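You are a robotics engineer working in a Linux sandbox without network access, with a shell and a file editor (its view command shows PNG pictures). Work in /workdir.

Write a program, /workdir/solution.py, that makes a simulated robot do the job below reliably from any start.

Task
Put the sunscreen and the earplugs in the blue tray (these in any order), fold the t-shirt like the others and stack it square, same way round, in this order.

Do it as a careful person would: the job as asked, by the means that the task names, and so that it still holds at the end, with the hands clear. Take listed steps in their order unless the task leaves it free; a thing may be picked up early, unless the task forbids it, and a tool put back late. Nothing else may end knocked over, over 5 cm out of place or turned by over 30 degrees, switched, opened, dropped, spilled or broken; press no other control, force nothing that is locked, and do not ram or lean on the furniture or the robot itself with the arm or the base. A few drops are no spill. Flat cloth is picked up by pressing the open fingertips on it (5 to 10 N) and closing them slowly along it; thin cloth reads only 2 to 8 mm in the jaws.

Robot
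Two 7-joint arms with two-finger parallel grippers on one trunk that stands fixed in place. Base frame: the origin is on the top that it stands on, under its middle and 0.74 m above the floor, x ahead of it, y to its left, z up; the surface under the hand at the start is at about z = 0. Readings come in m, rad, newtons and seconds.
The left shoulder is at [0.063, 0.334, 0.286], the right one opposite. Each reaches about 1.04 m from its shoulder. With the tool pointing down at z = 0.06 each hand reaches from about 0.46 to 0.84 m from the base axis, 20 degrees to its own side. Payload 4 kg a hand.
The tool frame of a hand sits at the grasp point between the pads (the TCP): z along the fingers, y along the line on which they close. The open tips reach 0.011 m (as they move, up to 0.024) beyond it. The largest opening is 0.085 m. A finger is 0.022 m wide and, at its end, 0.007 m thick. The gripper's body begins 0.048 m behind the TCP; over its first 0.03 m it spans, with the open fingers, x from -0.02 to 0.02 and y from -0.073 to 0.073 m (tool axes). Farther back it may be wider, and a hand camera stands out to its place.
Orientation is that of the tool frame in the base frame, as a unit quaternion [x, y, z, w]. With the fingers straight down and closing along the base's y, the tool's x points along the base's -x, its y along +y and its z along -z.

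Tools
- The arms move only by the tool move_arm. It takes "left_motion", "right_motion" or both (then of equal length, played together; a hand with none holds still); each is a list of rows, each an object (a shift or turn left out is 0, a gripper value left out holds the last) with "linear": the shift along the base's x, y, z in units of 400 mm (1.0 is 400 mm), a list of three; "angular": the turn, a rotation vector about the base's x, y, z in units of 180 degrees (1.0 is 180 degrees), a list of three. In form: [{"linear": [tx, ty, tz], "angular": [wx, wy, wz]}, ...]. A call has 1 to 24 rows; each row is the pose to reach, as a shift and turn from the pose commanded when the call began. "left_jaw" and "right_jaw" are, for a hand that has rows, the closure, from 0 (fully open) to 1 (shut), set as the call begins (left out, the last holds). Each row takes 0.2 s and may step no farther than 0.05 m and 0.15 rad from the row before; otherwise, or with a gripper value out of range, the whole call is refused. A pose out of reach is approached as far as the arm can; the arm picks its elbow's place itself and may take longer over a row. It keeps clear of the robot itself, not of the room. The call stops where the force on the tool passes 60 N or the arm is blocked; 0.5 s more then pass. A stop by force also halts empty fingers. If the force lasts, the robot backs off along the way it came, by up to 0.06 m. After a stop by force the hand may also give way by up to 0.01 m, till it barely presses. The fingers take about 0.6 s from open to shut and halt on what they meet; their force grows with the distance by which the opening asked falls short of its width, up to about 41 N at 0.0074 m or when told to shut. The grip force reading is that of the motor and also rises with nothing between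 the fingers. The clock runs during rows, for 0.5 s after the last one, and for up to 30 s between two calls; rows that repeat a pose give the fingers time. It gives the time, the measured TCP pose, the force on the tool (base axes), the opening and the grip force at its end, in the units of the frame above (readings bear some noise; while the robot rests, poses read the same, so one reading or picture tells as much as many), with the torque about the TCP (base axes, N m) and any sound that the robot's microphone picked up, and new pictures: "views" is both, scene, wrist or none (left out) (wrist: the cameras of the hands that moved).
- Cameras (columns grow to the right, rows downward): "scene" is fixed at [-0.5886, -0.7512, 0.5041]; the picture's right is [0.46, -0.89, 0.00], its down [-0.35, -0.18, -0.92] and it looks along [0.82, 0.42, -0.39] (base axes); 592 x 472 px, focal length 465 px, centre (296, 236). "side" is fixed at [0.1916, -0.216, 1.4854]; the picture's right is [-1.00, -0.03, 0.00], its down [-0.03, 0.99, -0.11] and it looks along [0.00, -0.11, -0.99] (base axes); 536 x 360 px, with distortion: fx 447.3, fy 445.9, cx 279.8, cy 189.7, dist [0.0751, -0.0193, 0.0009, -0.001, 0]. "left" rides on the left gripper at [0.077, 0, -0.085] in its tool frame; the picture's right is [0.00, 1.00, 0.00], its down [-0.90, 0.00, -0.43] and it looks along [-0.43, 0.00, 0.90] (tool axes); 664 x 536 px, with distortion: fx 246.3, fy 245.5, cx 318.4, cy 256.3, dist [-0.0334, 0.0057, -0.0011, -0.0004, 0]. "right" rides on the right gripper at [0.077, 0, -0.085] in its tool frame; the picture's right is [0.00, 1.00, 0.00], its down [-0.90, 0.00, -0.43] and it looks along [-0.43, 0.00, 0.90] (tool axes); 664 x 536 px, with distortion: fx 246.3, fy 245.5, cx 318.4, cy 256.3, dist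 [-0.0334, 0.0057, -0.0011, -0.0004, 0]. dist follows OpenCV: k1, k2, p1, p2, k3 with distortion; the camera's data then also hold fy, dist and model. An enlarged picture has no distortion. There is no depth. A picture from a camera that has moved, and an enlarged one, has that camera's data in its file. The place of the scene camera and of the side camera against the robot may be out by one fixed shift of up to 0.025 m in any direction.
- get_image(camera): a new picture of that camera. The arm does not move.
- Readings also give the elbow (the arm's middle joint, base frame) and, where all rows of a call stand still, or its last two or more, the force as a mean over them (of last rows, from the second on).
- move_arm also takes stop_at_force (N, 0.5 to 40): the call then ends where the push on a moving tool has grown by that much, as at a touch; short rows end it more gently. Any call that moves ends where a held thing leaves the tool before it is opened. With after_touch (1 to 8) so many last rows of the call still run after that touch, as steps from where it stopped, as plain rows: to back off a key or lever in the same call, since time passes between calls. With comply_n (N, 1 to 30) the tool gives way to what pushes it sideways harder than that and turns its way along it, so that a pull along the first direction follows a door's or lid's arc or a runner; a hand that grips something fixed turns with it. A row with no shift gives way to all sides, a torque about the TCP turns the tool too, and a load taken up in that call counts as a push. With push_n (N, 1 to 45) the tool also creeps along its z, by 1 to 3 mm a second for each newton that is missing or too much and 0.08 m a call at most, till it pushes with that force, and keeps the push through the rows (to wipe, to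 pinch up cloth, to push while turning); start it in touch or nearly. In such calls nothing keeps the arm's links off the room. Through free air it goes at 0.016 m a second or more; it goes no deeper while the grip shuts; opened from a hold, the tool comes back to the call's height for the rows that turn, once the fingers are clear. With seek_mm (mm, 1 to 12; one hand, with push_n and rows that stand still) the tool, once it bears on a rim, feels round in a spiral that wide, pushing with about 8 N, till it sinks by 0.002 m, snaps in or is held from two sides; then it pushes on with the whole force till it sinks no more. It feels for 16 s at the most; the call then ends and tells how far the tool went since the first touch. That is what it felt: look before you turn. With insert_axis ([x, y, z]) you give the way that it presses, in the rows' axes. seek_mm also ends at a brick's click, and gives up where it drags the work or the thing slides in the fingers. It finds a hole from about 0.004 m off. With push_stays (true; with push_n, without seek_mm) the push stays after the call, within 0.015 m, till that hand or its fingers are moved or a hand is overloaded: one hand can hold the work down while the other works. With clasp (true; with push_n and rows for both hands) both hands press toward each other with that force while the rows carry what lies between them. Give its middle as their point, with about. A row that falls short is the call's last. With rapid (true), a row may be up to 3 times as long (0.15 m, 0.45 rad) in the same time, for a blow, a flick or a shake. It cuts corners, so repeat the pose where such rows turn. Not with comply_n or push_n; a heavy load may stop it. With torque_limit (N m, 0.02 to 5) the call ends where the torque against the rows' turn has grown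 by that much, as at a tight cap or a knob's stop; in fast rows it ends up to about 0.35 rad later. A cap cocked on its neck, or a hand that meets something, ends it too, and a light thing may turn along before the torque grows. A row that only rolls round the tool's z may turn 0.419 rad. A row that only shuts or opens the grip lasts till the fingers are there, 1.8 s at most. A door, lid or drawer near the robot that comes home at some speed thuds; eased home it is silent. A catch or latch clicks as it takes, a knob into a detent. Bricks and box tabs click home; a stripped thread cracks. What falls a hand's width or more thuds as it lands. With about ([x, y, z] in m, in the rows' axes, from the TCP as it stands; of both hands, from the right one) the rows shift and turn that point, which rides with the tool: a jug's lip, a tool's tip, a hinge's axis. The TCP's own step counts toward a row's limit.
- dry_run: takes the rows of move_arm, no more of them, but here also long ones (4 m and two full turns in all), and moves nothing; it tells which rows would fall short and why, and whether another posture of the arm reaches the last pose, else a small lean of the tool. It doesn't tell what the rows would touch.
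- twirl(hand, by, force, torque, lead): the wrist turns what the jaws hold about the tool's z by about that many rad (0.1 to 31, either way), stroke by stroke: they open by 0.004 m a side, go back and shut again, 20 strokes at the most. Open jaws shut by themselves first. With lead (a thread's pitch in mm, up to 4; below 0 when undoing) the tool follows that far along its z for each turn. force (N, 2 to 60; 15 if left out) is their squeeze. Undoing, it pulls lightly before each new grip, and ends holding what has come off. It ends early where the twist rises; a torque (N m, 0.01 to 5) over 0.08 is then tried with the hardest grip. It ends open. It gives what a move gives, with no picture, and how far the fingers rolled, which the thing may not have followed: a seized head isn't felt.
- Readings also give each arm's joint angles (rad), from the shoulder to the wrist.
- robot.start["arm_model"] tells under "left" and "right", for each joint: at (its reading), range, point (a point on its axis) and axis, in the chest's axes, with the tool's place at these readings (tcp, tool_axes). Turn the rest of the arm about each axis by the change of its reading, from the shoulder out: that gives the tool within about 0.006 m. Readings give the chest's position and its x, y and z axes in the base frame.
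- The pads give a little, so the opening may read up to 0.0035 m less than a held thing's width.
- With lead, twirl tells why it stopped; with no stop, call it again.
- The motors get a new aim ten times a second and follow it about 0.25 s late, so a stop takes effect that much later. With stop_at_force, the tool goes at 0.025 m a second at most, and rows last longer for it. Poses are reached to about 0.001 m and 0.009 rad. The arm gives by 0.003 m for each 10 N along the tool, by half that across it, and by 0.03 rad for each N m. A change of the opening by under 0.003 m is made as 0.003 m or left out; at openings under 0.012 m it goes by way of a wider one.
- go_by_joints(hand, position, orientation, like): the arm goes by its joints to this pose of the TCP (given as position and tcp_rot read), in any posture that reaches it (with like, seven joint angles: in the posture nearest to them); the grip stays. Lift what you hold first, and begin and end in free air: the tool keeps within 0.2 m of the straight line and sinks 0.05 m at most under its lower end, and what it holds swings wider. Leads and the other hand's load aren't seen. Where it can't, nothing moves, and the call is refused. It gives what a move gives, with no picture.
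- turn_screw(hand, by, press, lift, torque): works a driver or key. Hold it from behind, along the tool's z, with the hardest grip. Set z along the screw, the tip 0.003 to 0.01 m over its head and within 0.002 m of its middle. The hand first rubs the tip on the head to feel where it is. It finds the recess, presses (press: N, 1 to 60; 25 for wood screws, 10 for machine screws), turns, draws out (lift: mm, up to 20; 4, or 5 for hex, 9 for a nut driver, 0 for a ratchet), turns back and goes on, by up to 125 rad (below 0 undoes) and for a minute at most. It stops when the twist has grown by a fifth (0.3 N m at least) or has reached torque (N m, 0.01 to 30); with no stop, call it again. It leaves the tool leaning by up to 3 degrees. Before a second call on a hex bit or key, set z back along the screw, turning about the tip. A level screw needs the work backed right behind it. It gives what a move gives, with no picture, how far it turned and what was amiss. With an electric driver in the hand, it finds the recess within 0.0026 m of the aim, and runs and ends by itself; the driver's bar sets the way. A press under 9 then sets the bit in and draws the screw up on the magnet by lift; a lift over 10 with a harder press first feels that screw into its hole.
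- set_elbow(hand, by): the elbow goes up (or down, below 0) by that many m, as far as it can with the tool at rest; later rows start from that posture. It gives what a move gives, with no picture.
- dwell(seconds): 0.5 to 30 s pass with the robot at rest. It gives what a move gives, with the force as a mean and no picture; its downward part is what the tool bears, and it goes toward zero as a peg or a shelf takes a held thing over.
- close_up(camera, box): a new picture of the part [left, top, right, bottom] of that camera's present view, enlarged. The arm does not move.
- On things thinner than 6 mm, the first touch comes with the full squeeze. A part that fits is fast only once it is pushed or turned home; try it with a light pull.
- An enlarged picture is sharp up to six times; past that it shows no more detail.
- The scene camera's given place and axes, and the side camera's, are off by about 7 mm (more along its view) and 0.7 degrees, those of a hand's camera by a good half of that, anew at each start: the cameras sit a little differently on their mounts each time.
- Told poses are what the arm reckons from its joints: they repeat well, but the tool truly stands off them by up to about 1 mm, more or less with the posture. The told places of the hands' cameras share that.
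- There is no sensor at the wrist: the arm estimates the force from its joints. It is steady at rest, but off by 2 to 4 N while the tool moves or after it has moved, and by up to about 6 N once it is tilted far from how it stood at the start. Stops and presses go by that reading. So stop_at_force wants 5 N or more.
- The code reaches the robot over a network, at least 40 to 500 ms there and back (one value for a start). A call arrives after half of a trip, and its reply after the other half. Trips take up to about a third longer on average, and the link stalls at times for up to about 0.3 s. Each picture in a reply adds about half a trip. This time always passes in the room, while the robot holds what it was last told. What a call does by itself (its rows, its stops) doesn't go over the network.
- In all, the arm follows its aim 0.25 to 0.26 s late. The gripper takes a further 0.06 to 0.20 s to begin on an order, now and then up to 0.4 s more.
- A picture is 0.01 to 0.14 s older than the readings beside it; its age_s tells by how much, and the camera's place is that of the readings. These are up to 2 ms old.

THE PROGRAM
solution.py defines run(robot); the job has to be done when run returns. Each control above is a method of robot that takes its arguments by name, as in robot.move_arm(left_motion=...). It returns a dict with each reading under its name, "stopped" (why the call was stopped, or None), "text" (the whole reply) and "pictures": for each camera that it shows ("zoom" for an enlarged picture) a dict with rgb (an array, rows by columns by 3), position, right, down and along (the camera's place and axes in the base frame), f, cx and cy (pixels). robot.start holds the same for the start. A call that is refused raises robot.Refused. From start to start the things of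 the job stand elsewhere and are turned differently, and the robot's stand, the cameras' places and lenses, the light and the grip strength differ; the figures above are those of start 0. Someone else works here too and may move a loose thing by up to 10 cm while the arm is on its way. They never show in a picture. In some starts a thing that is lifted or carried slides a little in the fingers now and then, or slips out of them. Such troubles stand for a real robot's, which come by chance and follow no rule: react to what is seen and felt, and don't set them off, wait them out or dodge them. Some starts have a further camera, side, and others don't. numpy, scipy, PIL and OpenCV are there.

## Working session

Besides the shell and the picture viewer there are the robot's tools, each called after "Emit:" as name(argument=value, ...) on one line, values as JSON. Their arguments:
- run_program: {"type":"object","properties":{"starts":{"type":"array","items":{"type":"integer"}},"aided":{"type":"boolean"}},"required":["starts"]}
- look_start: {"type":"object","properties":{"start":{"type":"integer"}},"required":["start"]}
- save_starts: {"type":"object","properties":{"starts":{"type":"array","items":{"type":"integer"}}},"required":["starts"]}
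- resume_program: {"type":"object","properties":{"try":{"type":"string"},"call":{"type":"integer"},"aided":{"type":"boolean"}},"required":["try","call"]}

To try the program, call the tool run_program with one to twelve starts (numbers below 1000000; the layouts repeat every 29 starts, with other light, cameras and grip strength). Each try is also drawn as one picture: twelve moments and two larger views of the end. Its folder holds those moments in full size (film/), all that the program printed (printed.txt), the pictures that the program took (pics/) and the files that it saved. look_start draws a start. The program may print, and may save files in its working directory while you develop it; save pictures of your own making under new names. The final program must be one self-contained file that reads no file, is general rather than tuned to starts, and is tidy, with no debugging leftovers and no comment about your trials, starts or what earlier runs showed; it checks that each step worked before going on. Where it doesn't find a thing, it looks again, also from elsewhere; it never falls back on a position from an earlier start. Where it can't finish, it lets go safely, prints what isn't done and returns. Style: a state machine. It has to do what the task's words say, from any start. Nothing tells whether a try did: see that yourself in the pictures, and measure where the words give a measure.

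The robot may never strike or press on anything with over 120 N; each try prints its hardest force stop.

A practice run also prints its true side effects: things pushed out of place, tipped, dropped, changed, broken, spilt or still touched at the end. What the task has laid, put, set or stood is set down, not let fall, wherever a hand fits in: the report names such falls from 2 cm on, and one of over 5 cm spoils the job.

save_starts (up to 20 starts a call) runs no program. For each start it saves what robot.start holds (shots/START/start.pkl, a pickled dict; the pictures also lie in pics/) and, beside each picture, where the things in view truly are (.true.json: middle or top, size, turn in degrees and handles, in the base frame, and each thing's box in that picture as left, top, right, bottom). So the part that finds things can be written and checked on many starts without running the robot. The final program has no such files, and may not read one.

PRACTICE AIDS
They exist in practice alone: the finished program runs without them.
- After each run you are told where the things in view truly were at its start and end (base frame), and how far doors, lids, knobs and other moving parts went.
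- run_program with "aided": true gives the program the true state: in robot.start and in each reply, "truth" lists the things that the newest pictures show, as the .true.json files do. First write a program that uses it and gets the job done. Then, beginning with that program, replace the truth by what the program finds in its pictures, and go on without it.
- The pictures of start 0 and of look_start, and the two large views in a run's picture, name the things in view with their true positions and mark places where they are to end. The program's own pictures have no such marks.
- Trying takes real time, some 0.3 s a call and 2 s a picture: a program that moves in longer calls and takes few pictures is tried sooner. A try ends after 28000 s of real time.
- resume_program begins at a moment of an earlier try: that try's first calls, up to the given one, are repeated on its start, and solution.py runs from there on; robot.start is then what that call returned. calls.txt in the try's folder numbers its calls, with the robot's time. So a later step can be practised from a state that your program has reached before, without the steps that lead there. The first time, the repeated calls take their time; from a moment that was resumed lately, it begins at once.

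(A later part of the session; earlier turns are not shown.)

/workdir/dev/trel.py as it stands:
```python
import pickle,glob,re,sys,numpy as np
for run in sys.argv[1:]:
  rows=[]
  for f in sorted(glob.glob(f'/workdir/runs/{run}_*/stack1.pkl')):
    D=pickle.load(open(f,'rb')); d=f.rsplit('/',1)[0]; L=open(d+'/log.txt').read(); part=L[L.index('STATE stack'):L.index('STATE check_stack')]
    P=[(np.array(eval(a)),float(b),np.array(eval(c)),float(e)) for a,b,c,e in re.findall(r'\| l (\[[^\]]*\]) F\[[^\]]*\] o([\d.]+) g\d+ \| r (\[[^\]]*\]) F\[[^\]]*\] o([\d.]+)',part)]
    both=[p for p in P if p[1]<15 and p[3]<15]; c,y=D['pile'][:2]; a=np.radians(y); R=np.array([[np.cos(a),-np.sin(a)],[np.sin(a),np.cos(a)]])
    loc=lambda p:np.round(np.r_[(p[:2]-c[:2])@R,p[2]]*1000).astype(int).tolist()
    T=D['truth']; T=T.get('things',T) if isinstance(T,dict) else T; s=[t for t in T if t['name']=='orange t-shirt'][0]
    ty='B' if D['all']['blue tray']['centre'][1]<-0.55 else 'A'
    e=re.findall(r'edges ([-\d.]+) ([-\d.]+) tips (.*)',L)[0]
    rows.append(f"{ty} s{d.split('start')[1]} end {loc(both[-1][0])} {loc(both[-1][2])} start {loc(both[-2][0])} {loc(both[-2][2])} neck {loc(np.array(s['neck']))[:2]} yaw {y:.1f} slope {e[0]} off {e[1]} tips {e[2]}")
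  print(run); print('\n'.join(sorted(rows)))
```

Emit:
run_program(starts=[646,668,670,673,674,676,679,681,683,684,687,693], aided=true)

```text
start 646: the program ran to its end; ended at 355 s after 167 calls; force stops 0; side effects: none; picture: runs/024_start646/film.png
truly, at the start (base frame, m): sunscreen middle [0.04, -0.235, 0.056], turned -150.0 degrees; blue tray top [0.39, -0.68, 0.004], turned 90.0 degrees; earplugs middle [0.056, -0.75, 0.023], turned -5.0 degrees; orange t-shirt middle [0.367, -0.202, 0.011], its own corners (two of the hem, then the upper outer ends) [[0.606, -0.477, 0.002], [0.564, -0.001, 0.002], [0.238, 0.16, 0.009], [0.297, -0.528, 0.001]], the middle of its top edge [0.168, -0.176, 0.002], 66% lying open; blue tray middle [0.39, -0.68, 0.02], turned 90.0 degrees
truly, at the end (base frame, m): sunscreen middle [0.332, -0.706, 0.06], turned 135.0 degrees; blue tray top [0.39, -0.68, 0.004], turned 90.0 degrees; earplugs middle [0.446, -0.68, 0.027], turned 70.0 degrees; orange t-shirt middle [0.414, 0.383, 0.054], its own corners (two of the hem, then the upper outer ends) [[0.304, 0.335, 0.043], [0.321, 0.422, 0.049], [0.325, 0.389, 0.056], [0.303, 0.351, 0.062]], the middle of its top edge [0.23, 0.387, 0.049], 30% lying open; folded orange t-shirt middle [0.393, 0.384, 0.029], turned 87.0 degrees; blue tray middle [0.39, -0.68, 0.02], turned 90.0 degrees; folded orange t-shirt middle [0.399, 0.389, 0.01], turned 84.0 degrees; padlock middle [0.03, -0.42, 0.008], turned -93.0 degrees
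pinch left 6.8 3.6
pinch right 5.0 6.4
held [3.6, 3.6]
strip [0.69  0.266]
pinch left 9.5 7.6
pinch right 8.0 7.6
held [7.1, 7.1]
stack (array([-0.004, -0.002]), np.float64(1.5)) [-0.007  0.002  0.364  0.3    0.062]
Done.

start 668: the program ran to its end; ended at 347 s after 180 calls; force stops 0; side effects: none; picture: runs/024_start668/film.png
truly, at the start (base frame, m): sunscreen middle [0.103, 0.07, 0.056], turned 37.0 degrees; blue tray top [0.44, -0.33, 0.004], turned 90.0 degrees; earplugs middle [0.172, -0.163, 0.023], turned 22.0 degrees; orange t-shirt middle [0.417, 0.148, 0.011], its own corners (two of the hem, then the upper outer ends) [[0.656, -0.126, 0.002], [0.614, 0.35, 0.002], [0.287, 0.51, 0.009], [0.347, -0.178, 0.001]], the middle of its top edge [0.218, 0.174, 0.002], 66% lying open; blue tray middle [0.44, -0.33, 0.02], turned 90.0 degrees
truly, at the end (base frame, m): sunscreen middle [0.385, -0.349, 0.06], turned -38.0 degrees; blue tray top [0.44, -0.33, 0.004], turned 90.0 degrees; earplugs middle [0.495, -0.325, 0.027], turned -38.0 degrees; orange t-shirt middle [0.466, 0.694, 0.053], its own corners (two of the hem, then the upper outer ends) [[0.366, 0.65, 0.041], [0.378, 0.791, 0.056], [0.383, 0.729, 0.046], [0.343, 0.711, 0.046]], the middle of its top edge [0.277, 0.736, 0.041], 30% lying open; blue tray middle [0.44, -0.33, 0.02], turned 90.0 degrees
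pinch right 7.7 3.9
pinch left 6.1 3.6
held [3.6, 3.6]
strip [0.684 0.262]
pinch right 8.0 8.1
pinch left 8.5 7.5
held [7.3, 7.3]
stack (array([-0.006,  0.008]), np.float64(-3.0)) [-0.009 -0.002  0.352  0.303  0.068]
Done.

start 670: the program ran to its end; ended at 409 s after 193 calls; force stops 0; side effects: none; picture: runs/024_start670/film.png
truly, at the start (base frame, m): sunscreen middle [0.163, 0.118, 0.056], turned -116.0 degrees; blue tray top [0.44, -0.33, 0.004], turned 90.0 degrees; earplugs middle [0.014, 0.165, 0.023], turned 28.0 degrees; orange t-shirt middle [0.417, 0.148, 0.011], its own corners (two of the hem, then the upper outer ends) [[0.656, -0.126, 0.002], [0.614, 0.35, 0.002], [0.287, 0.51, 0.009], [0.347, -0.178, 0.001]], the middle of its top edge [0.218, 0.174, 0.002], 66% lying open; blue tray middle [0.44, -0.33, 0.02], turned 90.0 degrees
truly, at the end (base frame, m): sunscreen middle [0.385, -0.353, 0.06], turned 169.0 degrees; blue tray top [0.44, -0.33, 0.004], turned 90.0 degrees; earplugs middle [0.496, -0.328, 0.027], turned -91.0 degrees; orange t-shirt middle [0.42, 0.747, 0.053], its own corners (two of the hem, then the upper outer ends) [[0.344, 0.676, 0.049], [0.319, 0.757, 0.044], [0.309, 0.72, 0.042], [0.326, 0.696, 0.061]], the middle of its top edge [0.225, 0.71, 0.041], 30% lying open; blue tray middle [0.44, -0.33, 0.02], turned 90.0 degrees
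pinch right 6.0 3.6
pinch left 5.0 5.0
held [3.3, 3.6]
strip [0.688 0.258]
pinch right 8.6 8.9
pinch left 8.0 7.9
held [7.6, 7.6]
stack (array([-0.004,  0.008]), np.float64(1.5)) [-0.016 -0.007  0.361  0.286  0.064]
Done.

start 673: the program ran to its end; ended at 384 s after 180 calls; force stops 0; side effects: none; picture: runs/024_start673/film.png
truly, at the start (base frame, m): sunscreen middle [0.088, 0.222, 0.056], turned -18.0 degrees; blue tray top [0.44, -0.43, 0.004], turned 90.0 degrees; earplugs middle [0.112, -0.066, 0.023], turned 114.0 degrees; orange t-shirt middle [0.441, 0.028, 0.011], its own corners (two of the hem, then the upper outer ends) [[0.672, -0.252, 0.002], [0.643, 0.225, 0.001], [0.321, 0.394, 0.009], [0.362, -0.295, 0.001]], the middle of its top edge [0.243, 0.06, 0.002], 65% lying open; blue tray middle [0.44, -0.43, 0.02], turned 90.0 degrees; padlock middle [0.08, -0.17, 0.008], turned -93.0 degrees
truly, at the end (base frame, m): sunscreen middle [0.386, -0.454, 0.06], turned -108.0 degrees; blue tray top [0.44, -0.43, 0.004], turned 90.0 degrees; earplugs middle [0.495, -0.43, 0.027], turned 115.0 degrees; orange t-shirt middle [0.403, 0.628, 0.053], its own corners (two of the hem, then the upper outer ends) [[0.292, 0.555, 0.046], [0.291, 0.672, 0.043], [0.312, 0.61, 0.043], [0.293, 0.605, 0.07]], the middle of its top edge [0.213, 0.638, 0.042], 28% lying open; blue tray middle [0.44, -0.43, 0.02], turned 90.0 degrees; folded orange t-shirt middle [0.376, 0.619, 0.029], turned 90.0 degrees; folded orange t-shirt middle [0.381, 0.624, 0.01], turned 88.0 degrees
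pinch right 6.0 4.0
pinch left 5.8 3.6
held [3.6, 3.6]
strip [0.692 0.267]
pinch right 8.0 7.6
pinch left 8.0 8.3
held [8.3, 6.9]
stack (array([0.006, 0.014]), np.float64(-1.0)) [0.002 0.007 0.364 0.296 0.066]
Done.

start 674: the program ran to its end; ended at 322 s after 167 calls; force stops 0; side effects: none; picture: runs/024_start674/film.png
truly, at the start (base frame, m): sunscreen middle [0.125, -0.085, 0.056], turned 172.0 degrees; blue tray top [0.44, -0.68, 0.004], turned 90.0 degrees; earplugs middle [0.071, -0.534, 0.023], turned 156.0 degrees; orange t-shirt middle [0.417, -0.202, 0.011], its own corners (two of the hem, then the upper outer ends) [[0.656, -0.476, 0.002], [0.614, 0.0, 0.002], [0.287, 0.16, 0.009], [0.347, -0.528, 0.001]], the middle of its top edge [0.218, -0.176, 0.002], 66% lying open
truly, at the end (base frame, m): sunscreen middle [0.384, -0.705, 0.06], turned 52.0 degrees; blue tray top [0.44, -0.68, 0.004], turned 90.0 degrees; earplugs middle [0.496, -0.682, 0.027], turned -129.0 degrees; orange t-shirt middle [0.4, 0.372, 0.053], its own corners (two of the hem, then the upper outer ends) [[0.289, 0.292, 0.052], [0.291, 0.393, 0.045], [0.296, 0.362, 0.055], [0.307, 0.347, 0.068]], the middle of its top edge [0.222, 0.322, 0.041], 30% lying open; folded orange t-shirt middle [0.378, 0.366, 0.029], turned 100.0 degrees; folded orange t-shirt middle [0.382, 0.372, 0.01], turned 97.0 degrees; blue tray middle [0.44, -0.68, 0.02], turned 90.0 degrees; padlock middle [0.08, -0.42, 0.008], turned -93.0 degrees
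pinch left 6.2 6.0
pinch right 5.0 4.7
held [3.6, 4.7]
strip [0.696 0.27 ]
pinch left 8.0 8.1
pinch right 8.0 7.5
held [8.1, 7.3]
stack (array([ 0.   , -0.004]), np.float64(3.0)) [-0.002  0.006  0.366  0.309  0.062]
Done.

start 676: the program ran to its end; ended at 356 s after 167 calls; force stops 0; side effects: none; picture: runs/024_start676/film.png
truly, at the start (base frame, m): sunscreen middle [0.12, -0.036, 0.056], turned 177.0 degrees; blue tray top [0.44, -0.73, 0.004], turned 90.0 degrees; earplugs middle [0.13, -0.666, 0.023], turned -28.0 degrees; orange t-shirt middle [0.413, -0.283, 0.011], its own corners (two of the hem, then the upper outer ends) [[0.652, -0.558, 0.002], [0.61, -0.082, 0.001], [0.284, 0.079, 0.009], [0.342, -0.609, 0.001]], the middle of its top edge [0.214, -0.257, 0.002], 65% lying open; padlock middle [0.08, -0.47, 0.008], turned -93.0 degrees
truly, at the end (base frame, m): sunscreen middle [0.385, -0.756, 0.06], turned 57.0 degrees; blue tray top [0.44, -0.73, 0.004], turned 90.0 degrees; earplugs middle [0.493, -0.729, 0.027], turned 31.0 degrees; orange t-shirt middle [0.397, 0.321, 0.054], its own corners (two of the hem, then the upper outer ends) [[0.307, 0.215, 0.047], [0.291, 0.381, 0.059], [0.292, 0.316, 0.046], [0.296, 0.298, 0.056]], the middle of its top edge [0.212, 0.299, 0.043], 30% lying open; folded orange t-shirt middle [0.372, 0.324, 0.029], turned 94.0 degrees; folded orange t-shirt middle [0.377, 0.33, 0.01], turned 91.0 degrees; blue tray middle [0.44, -0.73, 0.02], turned 90.0 degrees; padlock middle [0.08, -0.47, 0.008], turned -93.0 degrees
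pinch left 6.1 4.0
pinch right 5.0 6.4
held [4.4, 3.5]
strip [0.69  0.262]
pinch left 8.0 7.3
pinch right 8.0 7.3
held [7.3, 6.8]
stack (array([ 0.002, -0.002]), np.float64(2.0)) [-0.001 -0.001  0.367  0.306  0.064]
Done.

start 679: the program ran to its end; ended at 382 s after 180 calls; force stops 0; side effects: none; picture: runs/024_start679/film.png
truly, at the start (base frame, m): sunscreen middle [0.144, 0.023, 0.056], turned -60.0 degrees; blue tray top [0.44, -0.33, 0.004], turned 90.0 degrees; earplugs middle [0.044, -0.189, 0.023], turned 64.0 degrees; orange t-shirt middle [0.406, 0.131, 0.011], its own corners (two of the hem, then the upper outer ends) [[0.639, -0.15, 0.002], [0.609, 0.327, 0.001], [0.286, 0.496, 0.009], [0.328, -0.193, 0.001]], the middle of its top edge [0.209, 0.162, 0.002], 65% lying open; blue tray middle [0.44, -0.33, 0.02], turned 90.0 degrees
truly, at the end (base frame, m): sunscreen middle [0.384, -0.355, 0.06], turned -135.0 degrees; blue tray top [0.44, -0.33, 0.004], turned 90.0 degrees; earplugs middle [0.494, -0.329, 0.027], turned 4.0 degrees; orange t-shirt middle [0.499, 0.705, 0.053], its own corners (two of the hem, then the upper outer ends) [[0.364, 0.606, 0.043], [0.392, 0.747, 0.043], [0.414, 0.704, 0.046], [0.383, 0.677, 0.053]], the middle of its top edge [0.309, 0.709, 0.041], 30% lying open; blue tray middle [0.44, -0.33, 0.02], turned 90.0 degrees
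pinch right 7.9 5.2
pinch left 5.6 3.7
held [3.3, 4.4]
strip [0.693 0.262]
pinch right 9.4 7.0
pinch left 8.9 7.0
held [7.0, 6.3]
stack (array([0.002, 0.014]), np.float64(-1.5)) [-0.004 -0.007  0.364  0.292  0.066]
Done.

start 681: the program ran to its end; ended at 389 s after 179 calls; force stops 0; side effects: none; picture: runs/024_start681/film.png
truly, at the start (base frame, m): sunscreen middle [0.022, 0.198, 0.056], turned 144.0 degrees; blue tray top [0.44, -0.33, 0.004], turned 90.0 degrees; earplugs middle [0.014, -0.175, 0.023], turned -158.0 degrees; orange t-shirt middle [0.426, 0.123, 0.011], its own corners (two of the hem, then the upper outer ends) [[0.651, -0.163, 0.002], [0.634, 0.314, 0.001], [0.316, 0.491, 0.009], [0.34, -0.198, 0.001]], the middle of its top edge [0.23, 0.159, 0.002], 65% lying open; blue tray middle [0.44, -0.33, 0.02], turned 90.0 degrees
truly, at the end (base frame, m): sunscreen middle [0.385, -0.354, 0.06], turned 56.0 degrees; blue tray top [0.44, -0.33, 0.004], turned 90.0 degrees; earplugs middle [0.495, -0.329, 0.027], turned 52.0 degrees; orange t-shirt middle [0.454, 0.734, 0.053], its own corners (two of the hem, then the upper outer ends) [[0.358, 0.694, 0.044], [0.359, 0.763, 0.044], [0.345, 0.717, 0.04], [0.343, 0.729, 0.053]], the middle of its top edge [0.258, 0.741, 0.041], 30% lying open; blue tray middle [0.44, -0.33, 0.02], turned 90.0 degrees
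pinch right 6.9 4.0
pinch left 5.0 4.0
held [4.0, 3.5]
strip [0.692 0.265]
pinch right 8.8 7.9
pinch left 8.6 6.8
held [6.8, 7.3]
stack (array([-0.004,  0.012]), np.float64(0.5)) [-0.007  0.012  0.363  0.299  0.064]
Done.

start 683: the program ran to its end; ended at 351 s after 168 calls; force stops 0; side effects: none; picture: runs/024_start683/film.png
truly, at the start (base frame, m): sunscreen middle [0.126, -0.22, 0.056], turned -130.0 degrees; blue tray top [0.44, -0.73, 0.004], turned 90.0 degrees; earplugs middle [0.128, -0.658, 0.023], turned 103.0 degrees; orange t-shirt middle [0.412, -0.274, 0.011], its own corners (two of the hem, then the upper outer ends) [[0.642, -0.556, 0.002], [0.615, -0.079, 0.002], [0.293, 0.092, 0.009], [0.332, -0.597, 0.001]], the middle of its top edge [0.214, -0.242, 0.002], 65% lying open; padlock middle [0.08, -0.47, 0.008], turned -93.0 degrees; folded orange t-shirt middle [0.357, 0.296, 0.029], turned 93.0 degrees
truly, at the end (base frame, m): sunscreen middle [0.384, -0.757, 0.06], turned 170.0 degrees; blue tray top [0.44, -0.73, 0.004], turned 90.0 degrees; earplugs middle [0.494, -0.734, 0.027], turned 160.0 degrees; orange t-shirt middle [0.378, 0.297, 0.053], its own corners (two of the hem, then the upper outer ends) [[0.27, 0.224, 0.042], [0.268, 0.338, 0.043], [0.277, 0.3, 0.046], [0.287, 0.268, 0.063]], the middle of its top edge [0.193, 0.278, 0.047], 29% lying open; folded orange t-shirt middle [0.358, 0.296, 0.029], turned 93.0 degrees; folded orange t-shirt middle [0.363, 0.302, 0.01], turned 90.0 degrees; blue tray middle [0.44, -0.73, 0.02], turned 90.0 degrees; padlock middle [0.08, -0.47, 0.008], turned -93.0 degrees
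pinch left 6.0 3.1
pinch right 5.0 3.1
held [2.8, 3.1]
strip [0.692 0.262]
pinch left 10.0 8.1
pinch right 8.0 7.6
held [7.3, 6.7]
stack (array([-0.006,  0.004]), np.float64(3.0)) [-0.008  0.001  0.367  0.293  0.06 ]
Done.

start 684: the program ran to its end; ended at 313 s after 168 calls; force stops 0; side effects: none; picture: runs/024_start684/film.png
truly, at the start (base frame, m): sunscreen middle [0.064, -0.125, 0.056], turned -117.0 degrees; blue tray top [0.44, -0.73, 0.004], turned 90.0 degrees; earplugs middle [0.107, -0.612, 0.023], turned -123.0 degrees; orange t-shirt middle [0.407, -0.26, 0.011], its own corners (two of the hem, then the upper outer ends) [[0.634, -0.545, 0.002], [0.614, -0.068, 0.001], [0.294, 0.107, 0.009], [0.323, -0.582, 0.001]], the middle of its top edge [0.211, -0.226, 0.002], 65% lying open; padlock middle [0.08, -0.47, 0.008], turned -93.0 degrees; folded orange t-shirt middle [0.449, 0.322, 0.029], turned 87.0 degrees
truly, at the end (base frame, m): sunscreen middle [0.385, -0.754, 0.06], turned 123.0 degrees; blue tray top [0.44, -0.73, 0.004], turned 90.0 degrees; earplugs middle [0.498, -0.73, 0.027], turned -62.0 degrees; orange t-shirt middle [0.468, 0.328, 0.054], its own corners (two of the hem, then the upper outer ends) [[0.356, 0.27, 0.044], [0.357, 0.399, 0.044], [0.37, 0.329, 0.047], [0.352, 0.325, 0.059]], the middle of its top edge [0.273, 0.337, 0.041], 30% lying open; folded orange t-shirt middle [0.45, 0.322, 0.029], turned 87.0 degrees; folded orange t-shirt middle [0.455, 0.327, 0.01], turned 85.0 degrees; blue tray middle [0.44, -0.73, 0.02], turned 90.0 degrees; padlock middle [0.08, -0.47, 0.008], turned -93.0 degrees
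pinch left 7.2 5.7
pinch right 5.0 6.7
held [3.6, 4.0]
strip [0.691 0.265]
pinch left 8.0 8.4
pinch right 8.0 7.6
held [6.3, 7.1]
stack (array([-0.008,  0.006]), np.float64(2.0)) [-0.011 -0.003  0.369  0.294  0.068]
Done.

start 687: the program ran to its end; ended at 358 s after 180 calls; force stops 0; side effects: none; picture: runs/024_start687/film.png
truly, at the start (base frame, m): sunscreen middle [0.04, 0.106, 0.056], turned 115.0 degrees; blue tray top [0.44, -0.33, 0.004], turned 90.0 degrees; earplugs middle [0.01, -0.218, 0.023], turned -114.0 degrees; orange t-shirt middle [0.415, 0.121, 0.011], its own corners (two of the hem, then the upper outer ends) [[0.664, -0.144, 0.002], [0.604, 0.329, 0.001], [0.272, 0.478, 0.009], [0.357, -0.207, 0.001]], the middle of its top edge [0.216, 0.139, 0.002], 66% lying open; blue tray middle [0.44, -0.33, 0.02], turned 90.0 degrees
truly, at the end (base frame, m): sunscreen middle [0.386, -0.351, 0.06], turned 25.0 degrees; blue tray top [0.44, -0.33, 0.004], turned 90.0 degrees; earplugs middle [0.472, -0.328, 0.027], turned -157.0 degrees; orange t-shirt middle [0.408, 0.729, 0.052], its own corners (two of the hem, then the upper outer ends) [[0.282, 0.652, 0.043], [0.308, 0.804, 0.045], [0.308, 0.72, 0.051], [0.286, 0.703, 0.053]], the middle of its top edge [0.219, 0.774, 0.041], 30% lying open; blue tray middle [0.44, -0.33, 0.02], turned 90.0 degrees
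pinch right 6.0 4.1
pinch left 5.0 6.4
held [4.1, 3.6]
strip [0.69 0.26]
pinch right 8.0 7.6
pinch left 8.0 7.6
held [7.6, 6.4]
stack (array([-0.001,  0.018]), np.float64(-4.5)) [-0.006 -0.002  0.374  0.302  0.06 ]
Done.

start 693: the program ran to its end; ended at 359 s after 168 calls; force stops 0; side effects: none; picture: runs/024_start693/film.png
truly, at the start (base frame, m): sunscreen middle [0.118, -0.224, 0.056], turned -114.0 degrees; blue tray top [0.44, -0.68, 0.004], turned 90.0 degrees; earplugs middle [0.074, -0.638, 0.023], turned -88.0 degrees; orange t-shirt middle [0.417, -0.229, 0.011], its own corners (two of the hem, then the upper outer ends) [[0.654, -0.505, 0.002], [0.616, -0.029, 0.001], [0.29, 0.134, 0.009], [0.344, -0.554, 0.001]], the middle of its top edge [0.219, -0.201, 0.002], 66% lying open; blue tray middle [0.44, -0.68, 0.02], turned 90.0 degrees
truly, at the end (base frame, m): sunscreen middle [0.385, -0.702, 0.06], turned 156.0 degrees; blue tray top [0.44, -0.68, 0.004], turned 90.0 degrees; earplugs middle [0.496, -0.679, 0.027], turned -8.0 degrees; orange t-shirt middle [0.378, 0.375, 0.052], its own corners (two of the hem, then the upper outer ends) [[0.27, 0.358, 0.046], [0.282, 0.447, 0.044], [0.275, 0.4, 0.045], [0.277, 0.386, 0.052]], the middle of its top edge [0.192, 0.418, 0.041], 30% lying open; folded orange t-shirt middle [0.361, 0.383, 0.029], turned 76.0 degrees; folded orange t-shirt middle [0.367, 0.387, 0.01], turned 74.0 degrees; blue tray middle [0.44, -0.68, 0.02], turned 90.0 degrees; padlock middle [0.08, -0.42, 0.008], turned -93.0 degrees
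pinch left 6.5 3.7
pinch right 6.5 4.8
held [3.3, 4.8]
strip [0.689 0.265]
pinch left 8.1 7.8
pinch right 8.3 7.8
held [7.8, 7.0]
stack (array([-0.006, -0.004]), np.float64(-0.5)) [-0.009 -0.001  0.367  0.303  0.062]
Done.
```

```bash
cd /workdir/dev; python tz.py 024; python trel.py 024; python st.py 024 4 0.0012; ls /workdir; wc -l src/*
```

```text
024
A                s668  shL  156 z 33 shR -129 z 48 | fold  121 -136 x 180 157 | neck -169   13 | top 86 open 0.29 r8.1 l7.5
A                s670  shL  168 z 25 shR -139 z 50 | fold  139 -115 x 174 180 | neck -175    2 | top 84 open 0.30 r8.9 l7.9
A                s673  shL  154 z 47 shR -117 z 47 | fold  138 -118 x 187 176 | neck -162   20 | top 82 open 0.29 r7.6 l8.3
A                s679  shL  147 z 43 shR -143 z 44 | fold  124 -126 x 189 167 | neck -170   13 | top 78 open 0.29 r7.0 l7.0
A                s681  shL  169 z 35 shR -129 z 48 | fold  127 -125 x 191 185 | neck -171   11 | top 83 open 0.30 r7.9 l6.8
A                s687  shL  166 z 42 shR -136 z 43 | fold  120 -134 x 191 167 | neck -170   34 | top 75 open 0.30 r7.6 l7.6
B                s646  shL  143 z 48 shR -149 z 42 | fold  129 -137 x 183 176 | neck -163   -6 | top 81 open 0.30 l7.6 r7.6
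B                s674  shL  155 z 40 shR -149 z 44 | fold  136 -128 x 176 183 | neck -161  -16 | top 82 open 0.30 l8.1 r7.5
B                s676  shL  144 z 46 shR -144 z 37 | fold  125 -128 x 187 183 | neck -161  -14 | top 78 open 0.30 l7.3 r7.3
B                s683  shL  138 z 49 shR -149 z 50 | fold  133 -127 x 179 172 | neck -166   -9 | top 80 open 0.29 l8.1 r7.6
B                s684  shL  129 z 55 shR -143 z 50 | fold  144 -119 x 174 180 | neck -178    6 | top 79 open 0.30 l8.4 r7.6
B                s693  shL  152 z 38 shR -150 z 37 | fold  126 -134 x 179 180 | neck -172   -7 | top 78 open 0.30 l7.8 r7.8
024
A s668 end [166, 93, 74] [156, -99, 75] start [-215, 92, 456] [-214, -99, 451] neck [-169, 11] yaw 4.0 slope 0.005 off -0.002 tips [-0.3405, -0.0009]
A s670 end [166, 92, 74] [156, -98, 74] start [-213, 93, 450] [-212, -97, 449] neck [-176, 2] yaw 12.0 slope -0.006 off 0.001 tips [-0.3428, 0.0021]
A s673 end [166, 94, 74] [161, -99, 75] start [-213, 92, 453] [-212, -98, 450] neck [-165, 17] yaw 3.0 slope -0.017 off 0.003 tips [-0.3456, 0.0007]
A s679 end [166, 94, 76] [161, -100, 74] start [-214, 93, 454] [-214, -99, 450] neck [-167, 12] yaw 3.0 slope -0.023 off 0.003 tips [-0.3453, 0.0103]
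A s681 end [166, 94, 76] [161, -100, 76] start [-214, 91, 456] [-214, -98, 451] neck [-174, 7] yaw 3.0 slope 0.008 off -0.004 tips [-0.345, -0.011]
A s687 end [167, 94, 75] [161, -101, 74] start [-213, 92, 453] [-212, -98, 449] neck [-169, 30] yaw 5.5 slope -0.023 off 0.005 tips [-0.3442, 0.0149]
B s646 end [165, 93, 76] [163, -96, 76] start [-213, 92, 456] [-213, -98, 452] neck [-166, -7] yaw -3.2 slope -0.008 off -0.002 tips [-0.3438, -0.0054]
B s674 end [166, 94, 75] [164, -97, 76] start [-215, 91, 453] [-213, -97, 450] neck [-164, -18] yaw 9.5 slope -0.003 off 0.001 tips [-0.3468, -0.0053]
B s676 end [164, 94, 75] [163, -97, 77] start [-217, 91, 454] [-212, -98, 454] neck [-166, -18] yaw 2.4 slope -0.012 off 0.003 tips [-0.3438, 0.0042]
B s683 end [163, 93, 78] [163, -97, 78] start [-214, 93, 459] [-214, -97, 457] neck [-171, -10] yaw 2.7 slope -0.012 off -0.001 tips [-0.344, -0.0027]
B s684 end [166, 94, 75] [164, -96, 75] start [-212, 93, 453] [-213, -97, 450] neck [-182, 5] yaw -1.6 slope 0.009 off -0.002 tips [-0.343, -0.002]
B s693 end [164, 93, 74] [163, -95, 77] start [-213, 92, 453] [-213, -98, 452] neck [-174, -11] yaw -15.0 slope 0.015 off -0.006 tips [-0.343, -0.02]
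dev
pics
runs
shots
solution.py
start0
  242 src/a_base.py
  424 src/b_see.py
  103 src/c_plan.py
  453 src/d_job.py
   58 src/t_items.py
 1280 total
```

View /workdir/dev/o.png

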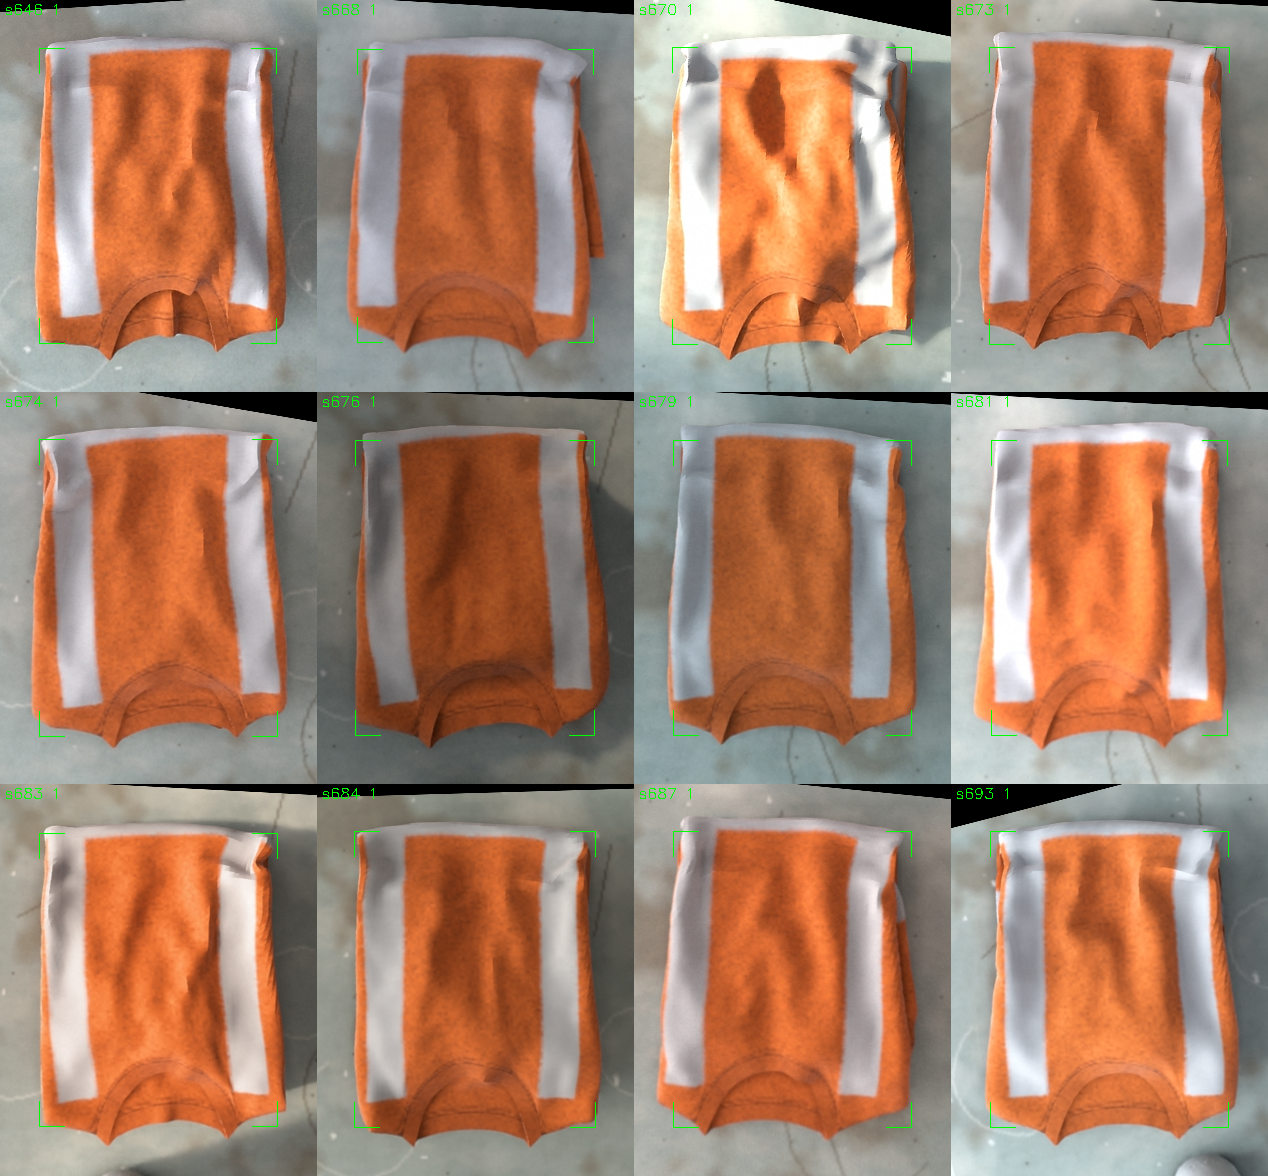

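```bash
cd /workdir/dev; cat src/a_base.py src/c_plan.py
```

```text
"""Stow the sunscreen and the earplugs in the tray, fold the t-shirt and stack it on its pile."""
import itertools
import re
from collections import Counter
from dataclasses import dataclass, replace

import cv2
import numpy as np
from scipy.optimize import least_squares
from scipy.spatial.transform import Rotation as Rot

HANDS = ('left', 'right')
SIDE = {'left': 1, 'right': -1}
OTHER = {'left': 'right', 'right': 'left'}
X, Y, Z = np.eye(3)


class Trouble(Exception):
    """A step did not work out."""


class Hopeless(Trouble):
    """Trying again won't help."""


# ---------------------------------------------------------------- geometry

def vec(*values):
    return np.array(values, float)


def norm(v):
    return float(np.linalg.norm(v))


def unit(v):
    return v / max(norm(v), 1e-9)


def heading(degrees):
    """Level unit vector at this azimuth."""
    a = np.radians(degrees)
    return vec(np.cos(a), np.sin(a), 0)


def azimuth(v):
    return float(np.degrees(np.arctan2(v[1], v[0])))


def wrap(degrees):
    return (degrees + 180) % 360 - 180


def level(p, z=0.0):
    return vec(p[0], p[1], z)


def about_z(degrees):
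    return Rot.from_euler('z', degrees, degrees=True)


def down(yaw, lean=(0, 0, 0)):
    """Fingers down, camera at azimuth yaw + 180; lean is a level vector (degrees) that the tips point to."""
    return Rot.from_rotvec(np.cross(lean, Z), degrees=True) * about_z(yaw) * Rot.from_quat([0, 1, 0, 0])


def clearance(balls, capsules):
    """Least gap between balls (x, y, z, radius) and capsules (end, end, radius)."""
    a, b, radius = (np.array(part, float) for part in zip(*capsules))
    offset, axis = balls[:, None, :3] - a, b - a
    t = np.clip((offset * axis).sum(2) / np.maximum((axis * axis).sum(1), 1e-9), 0, 1)
    return float((np.linalg.norm(offset - t[..., None] * axis, axis=2) - radius - balls[:, 3:]).min())


# ---------------------------------------------------------------- the robot's build

SHOULDER = {hand: vec(0.06, 0.33 * SIDE[hand], 0.286) for hand in HANDS}
UPPER_ARM, FOREARM, WRIST = 0.4208, 0.3143, 0.3095
JOINT_LIMITS = vec(3.054, 2.199, 3.054, 2.53, 3.054, 2.042, 3.054)
FULL_OPENING = 0.0853
TRUNK = [(vec(0, 0, 0), vec(0, 0, 0.04), 0.055), (vec(-0.09, 0, 0.088), vec(0.05, 0, 0.088), 0.036),
         (vec(0, 0, 0.09), vec(-0.24, 0.03, 1.05), 0.03)]
COLUMNS = [(level(s), s, 0.05) for s in SHOULDER.values()] + [(s, s, 0.075) for s in SHOULDER.values()]


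def hand_balls(position, rot, opening=FULL_OPENING):
    """The gripper, its camera and the last link, as balls."""
    balls = [(0.086, 0, -0.103, 0.032)] + [(0, 0, -z, 0.043) for z in np.linspace(0.10, WRIST, 6)]
    for s in (1, -1):
        y = s * (opening / 2 + 0.001)
        balls += [(0, y, 0.006, 0.011), (0, y + s * 0.003, -0.015, 0.014), (0, y + s * 0.012, -0.045, 0.02),
                  (0, s * 0.03 + y / 2, -0.08, 0.024), (0.055, s * 0.025, -0.155, 0.025)]
    balls = np.array(balls)
    return np.c_[rot.apply(balls[:, :3]) + position, balls[:, 3]]


def zyz(matrix):
    return vec(np.arctan2(matrix[1, 2], matrix[0, 2]), np.arccos(np.clip(matrix[2, 2], -1, 1)),
               np.arctan2(matrix[2, 1], -matrix[2, 0]))


def posture(hand, position, rot, swivel=0.0, flip=False):
    """Joint angles and arm balls for a pose, the elbow swung outward by swivel; None if out of reach."""
    shoulder, wrist = SHOULDER[hand], position - WRIST * rot.apply(Z)
    span = norm(wrist - shoulder)
    if not 0.26 < span < 0.715:
        return None
    along = (wrist - shoulder) / span
    up = Rot.from_rotvec(-SIDE[hand] * swivel * along, degrees=True).apply(unit(Z - along * along[2]))
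    foot = (span ** 2 + UPPER_ARM ** 2 - FOREARM ** 2) / (2 * span)
    elbow = shoulder + foot * along + np.sqrt(UPPER_ARM ** 2 - foot ** 2) * up
    upper, fore = unit(elbow - shoulder), unit(wrist - elbow)
    hinge = unit(np.cross(upper, fore))
    first = zyz(np.c_[np.cross(hinge, upper), hinge, upper])
    last = zyz(np.c_[np.cross(hinge, fore), hinge, fore].T @ (rot * about_z(180)).as_matrix())
    if abs(first[2]) > np.pi / 2:
        first = first * (1, -1, 1) + (np.pi, 0, np.pi)
    if flip:
        last = last * (1, -1, 1) + (np.pi, 0, np.pi)
    s = SIDE[hand]
    joints = np.r_[first, np.arccos(upper @ fore), last] * (-s, 1, s, 1, s, 1, s)
    links = np.r_[np.linspace(shoulder, elbow, 7)[3:], np.linspace(elbow, wrist, 6)[1:]]
    return (joints + np.pi) % (2 * np.pi) - np.pi, np.c_[links, np.full(len(links), 0.05)]


def pivoted(position, rot):
    """The pose of a hand that stood upright at the position and has tilted about its fingertips."""
    return position - 0.02 * (rot.apply(Z) + Z), rot


def reach(hand, position, yaw, lean=(0, 0, 0)):
    """The pose asked for, leaning further outward or inward only as far as the arm demands."""
    outward = unit(level(position - SHOULDER[hand]))
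    for extra in sorted(range(-40, 80), key=abs):
        pose = pivoted(position, down(yaw, lean + extra * outward))
        found = posture(hand, *pose)
        if found and abs(found[0][5]) < 1.93:
            return pose
    return pivoted(position, down(yaw, lean))


# ---------------------------------------------------------------- moving

class Rig:
    """The two arms. A stage is a dict: hand -> (position, rotation)."""

    def __init__(self, robot):
        self.robot, self.reply = robot, robot.start
        trace(self)  #D

    def pose(self, hand):
        return vec(*self.reply[hand + '_position']), Rot.from_quat(self.reply[hand + '_tcp_rot'])

    def opening(self, hand):
        return self.reply[hand + '_opening']

    def push(self, hand):
        """The force that seems to push the hand back along its fingers."""
        return -float(vec(*self.reply[hand + '_contact_force']) @ self.pose(hand)[1].apply(Z))

    def links(self, hand):
        """The arm as it stands, as capsules."""
        position, rot = self.pose(hand)
        chain = [SHOULDER[hand], vec(*self.reply[hand + '_elbow']), position - WRIST * rot.apply(Z), position]
        return [(a, b, r) for a, b, r in zip(chain, chain[1:], (0.055, 0.05, 0.09))]

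    def motions(self, stages):
        return {hand + '_motion': [{'linear': ((s[hand][0] - self.pose(hand)[0]) / 0.4).tolist(),
                                    'angular': ((s[hand][1] * self.pose(hand)[1].inv()).as_rotvec() / np.pi).tolist()}
                                   for s in stages] for hand in stages[0]}

    def split(self, stages, step, turn):
        """Rows of at most this step and turn that pass through the stages."""
        rows, last = [], {hand: self.pose(hand) for hand in HANDS}
        for stage in stages:
            legs = {h: (stage[h][0] - last[h][0], (stage[h][1] * last[h][1].inv()).as_rotvec()) for h in stage}
            count = max(1, *(int(np.ceil(max(norm(d) / step, norm(w) / turn) - 1e-3)) for d, w in legs.values()))
            rows += [{h: (last[h][0] + d * k, Rot.from_rotvec(w * k) * last[h][1]) for h, (d, w) in legs.items()}
                     for k in np.arange(1, count + 1) / count]
            last = stage
        return rows

    def play(self, rows, opening=None, **options):
        """One call; true if it ran to its end."""
        jaws = {hand + '_jaw': float(np.clip(1 - width / FULL_OPENING, 0, 1)) for hand, width in (opening or {}).items()}
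        self.reply = self.robot.move_arm(**self.motions(rows), **jaws, **options)
        trace(self)  #D
        return not self.reply['stopped'] and 'out of reach' not in self.reply['text']

    def move(self, *stages, step=0.048, turn=0.145, opening=None, shortfalls=0, **options):
        """Go through the stages on straight lines, passing over so many rows out of reach; true if it got there."""
        while stages:
            rows = self.split(stages, step, turn)
            count = len(rows) if len(rows) <= 24 else min(24, (len(rows) + 1) // 2)
            if not self.play(rows[:count], opening, **options):
                short = re.search(r'out of reach.*?row (\d+)', self.reply['text'])
                if self.reply['stopped'] or not (short and shortfalls):
                    return False
                count, shortfalls = int(short.group(1)) + 1, shortfalls - 1
            stages, opening = rows[count:], None
        return True

    def go(self, *stages, **options):
        if not self.move(*stages, **options):
            raise Trouble('a move ended early: %s' % (self.reply['stopped'] or 'out of reach'))

    def stay(self, hands, rows=1, **options):
        return self.play([self.shifted(hands, 0)] * rows, **options)

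    def shifted(self, hands, by):
        return {hand: (self.pose(hand)[0] + by, self.pose(hand)[1]) for hand in hands}

    def can_reach(self, *stages):
        try:
            text = self.robot.dry_run(**self.motions(stages))['text']
        except self.robot.Refused:
            return False
        note('dry', text[:300])  #D
        return 'every row is in reach' in text

    def swing(self, hand, pose, joints=None):
        """Go by the joints, into a known posture; true if the arm got there."""
        if joints is None:
            joints = posture(hand, *pose)[0]
        try:
            self.reply = self.robot.go_by_joints(hand=hand, position=pose[0].tolist(),
                                                 orientation=pose[1].as_quat().tolist(), like=joints.tolist())
        except self.robot.Refused as why:  #D
            note('refused', why); return False  #D
        except self.robot.Refused:
            return False
        trace(self)  #D
        return not self.reply['stopped'] and norm(self.pose(hand)[0] - pose[0]) < 0.01

    def wait(self, seconds):
        self.reply = self.robot.dwell(seconds=seconds)
        trace(self)  #D

    def picture(self, hand):
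        reply = self.robot.get_image(camera=hand)
        saw(reply)  #D
        return reply['pictures'][hand]


# ---------------------------------------------------------------- planning a grasp and a place

HOVER = 0.21


def approach(point, rot):
    """The poses that lead to a grip or a release: hovering, just short of it, and there."""
    short = point - 0.085 * rot.apply(Z)
    return [(level(short, max(short[2], HOVER)), rot), (short, rot), (point, rot)]


def hand_room(poses, obstacles, opening):
    balls = np.concatenate([hand_balls(p, rot, opening) for p, rot in poses])
    return min(clearance(balls, obstacles), (balls[:, 2] - balls[:, 3]).min() + 0.012)


def clear_posture(hand, poses, obstacles):
    """Joint angles for the first pose, in a posture that suits all the poses; None if there is none."""
    for flip, swivel in itertools.product((False, True), (0, 20, -20, 40, -40, 60, -60)):
        postures = [posture(hand, p, rot, swivel, flip) for p, rot in poses]
        if any(p is None for p in postures):
            return None
        joints = np.array([p[0] for p in postures])
        if ((np.abs(joints) < JOINT_LIMITS - (0.2, 0.2, 0.2, 0.03, 0.25, 0.12, 0.25)).all()
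                and np.ptp(joints[:, 4], axis=0) < 1.5
                and clearance(np.concatenate([p[1] for p in postures]), obstacles) > 0.02):
            return joints[0]
    return None


def grasps(hand, item, obstacles):
    """Ways for this hand to take the item with level jaws, best first: (cost, poses, joints)."""
    towards = range(0, 360, 15) if item.stands() else (azimuth(item.axis), azimuth(-item.axis))
    found = []
    for lean, toward, turn in itertools.product((0, 15, 30, 42, 54), towards, (180, 0)):
        if lean == 0 and turn == 0:
            continue
        poses = approach(item.grip_point(), down(toward + turn, lean * heading(toward)))
        room = hand_room(poses, obstacles, FULL_OPENING)
        joints = clear_posture(hand, poses, obstacles) if room > 0.008 else None
        if joints is not None:
            strain = 4 * abs(joints[2]) + 4 * abs(joints[4]) + 3 * abs(joints[6])
            found.append((0.5 * lean + strain + 1200 * max(0.035 - room, 0), poses, joints))
    return sorted(found, key=lambda way: way[0])


def places(hand, item, grip, tray, wish, obstacles):
    """Ways to set the item down in the tray as it lay, best first: (cost, turn, poses, joints)."""
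    point, rot = grip
    height = point[2] - item.centre[2] + item.height() + 0.004
    swing = azimuth(tray.centre - SHOULDER[hand]) - azimuth(point - WRIST * rot.apply(Z) - SHOULDER[hand])
    found = []
    for along, across, turn in itertools.product((-0.055, -0.03, 0.03, 0.055), (-0.025, 0, 0.025), range(-165, 166, 15)):
        spot = tray.point(along, across, height)
        a, b, radius = item.capsule()
        ends = about_z(turn).apply([a - point, (a + b) / 2 - point, b - point]) + spot
        if (min(tray.room(end) for end in ends) < radius + 0.014
                or clearance(np.c_[ends, [radius] * 3], obstacles) < 0.015):
            continue
        poses = [(level(spot, HOVER), about_z(turn) * rot)] + approach(spot, about_z(turn) * rot)[1:]
        room = hand_room(poses, obstacles + tray.rim(), 2 * item.kind.radius + 0.018)
        joints = clear_posture(hand, poses, obstacles) if room > 0.006 else None
        if joints is not None:
            strain = 0.1 * abs(turn - wrap(swing)) + 4 * abs(joints[4]) + 3 * abs(joints[6])
            found.append((300 * norm(level(spot - wish)) + strain + 1500 * max(0.022 - room, 0), turn, poses, joints))
    return sorted(found, key=lambda way: way[0])


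def carries(hand, item, grip, place, turn, obstacles, tray, cloth):
    """Low paths from the grip to just above the place, the item staying as it lay; those beside the cloth first."""
    (start, rot), goal, base = grip, place[0], level(SHOULDER[hand])
    a, b, radius = item.capsule()
    first, last = level(start) - base, level(goal) - base
    found = []
    for lift, bulge in itertools.product((0.045, 0.06, 0.09, 0.14), (-0.16, -0.12, -0.08, -0.04, 0.0, 0.08, 0.16)):
        poses, over_cloth = [], 0
        for k in np.linspace(0, 1, 13):
            distance = norm(first) + (norm(last) - norm(first)) * k + bulge * np.sin(np.pi * k)
            point = base + distance * heading(azimuth(first) + wrap(azimuth(last) - azimuth(first)) * k)
            by_cloth = (np.linalg.norm(cloth - point, axis=1) < 0.06).any()
            over_cloth += by_cloth
            height = max(lift, 0.06 * by_cloth, (tray.top + item.slack()) * (tray.room(point) > -0.1))
            poses.append((level(point, start[2] + height), about_z(turn * k) * rot))
        load = np.concatenate([np.c_[(r * rot.inv()).apply([a - start, b - start]) + p, [radius] * 2] for p, r in poses])
        if (clearance(load, obstacles) > 0.008 and hand_room(poses, obstacles, 2 * item.kind.radius) > 0.008
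                and all(posture(hand, *pose) for pose in poses)):
            tight = clearance(load - (0, 0, item.slack(), 0), obstacles) < 0
            found.append((0.5 * over_cloth + 1.5 * tight + 30 * lift + 5 * abs(bulge), poses))
    return [[{hand: pose} for pose in poses] for _, poses in sorted(found, key=lambda way: way[0])]


def level_pinch(hand, point, yaw, turning_cost):
    """The yaw and lean, as near to this yaw and to upright as the reach allows, that keep both fingertips level."""
    point = level(point, 0.025)
    ways = itertools.product(range(-60, 61, 4), range(-32, 33, 2))
    for turn, lean in sorted(ways, key=lambda way: turning_cost * abs(way[0]) + abs(way[1])):
        hold = yaw + turn, lean * heading(yaw + turn)
        pose = pivoted(point, down(*hold))
        if posture(hand, *pose) and clearance(hand_balls(*pose), COLUMNS) > 0.06:
            return hold
    raise Hopeless('the cloth lies out of reach')
```

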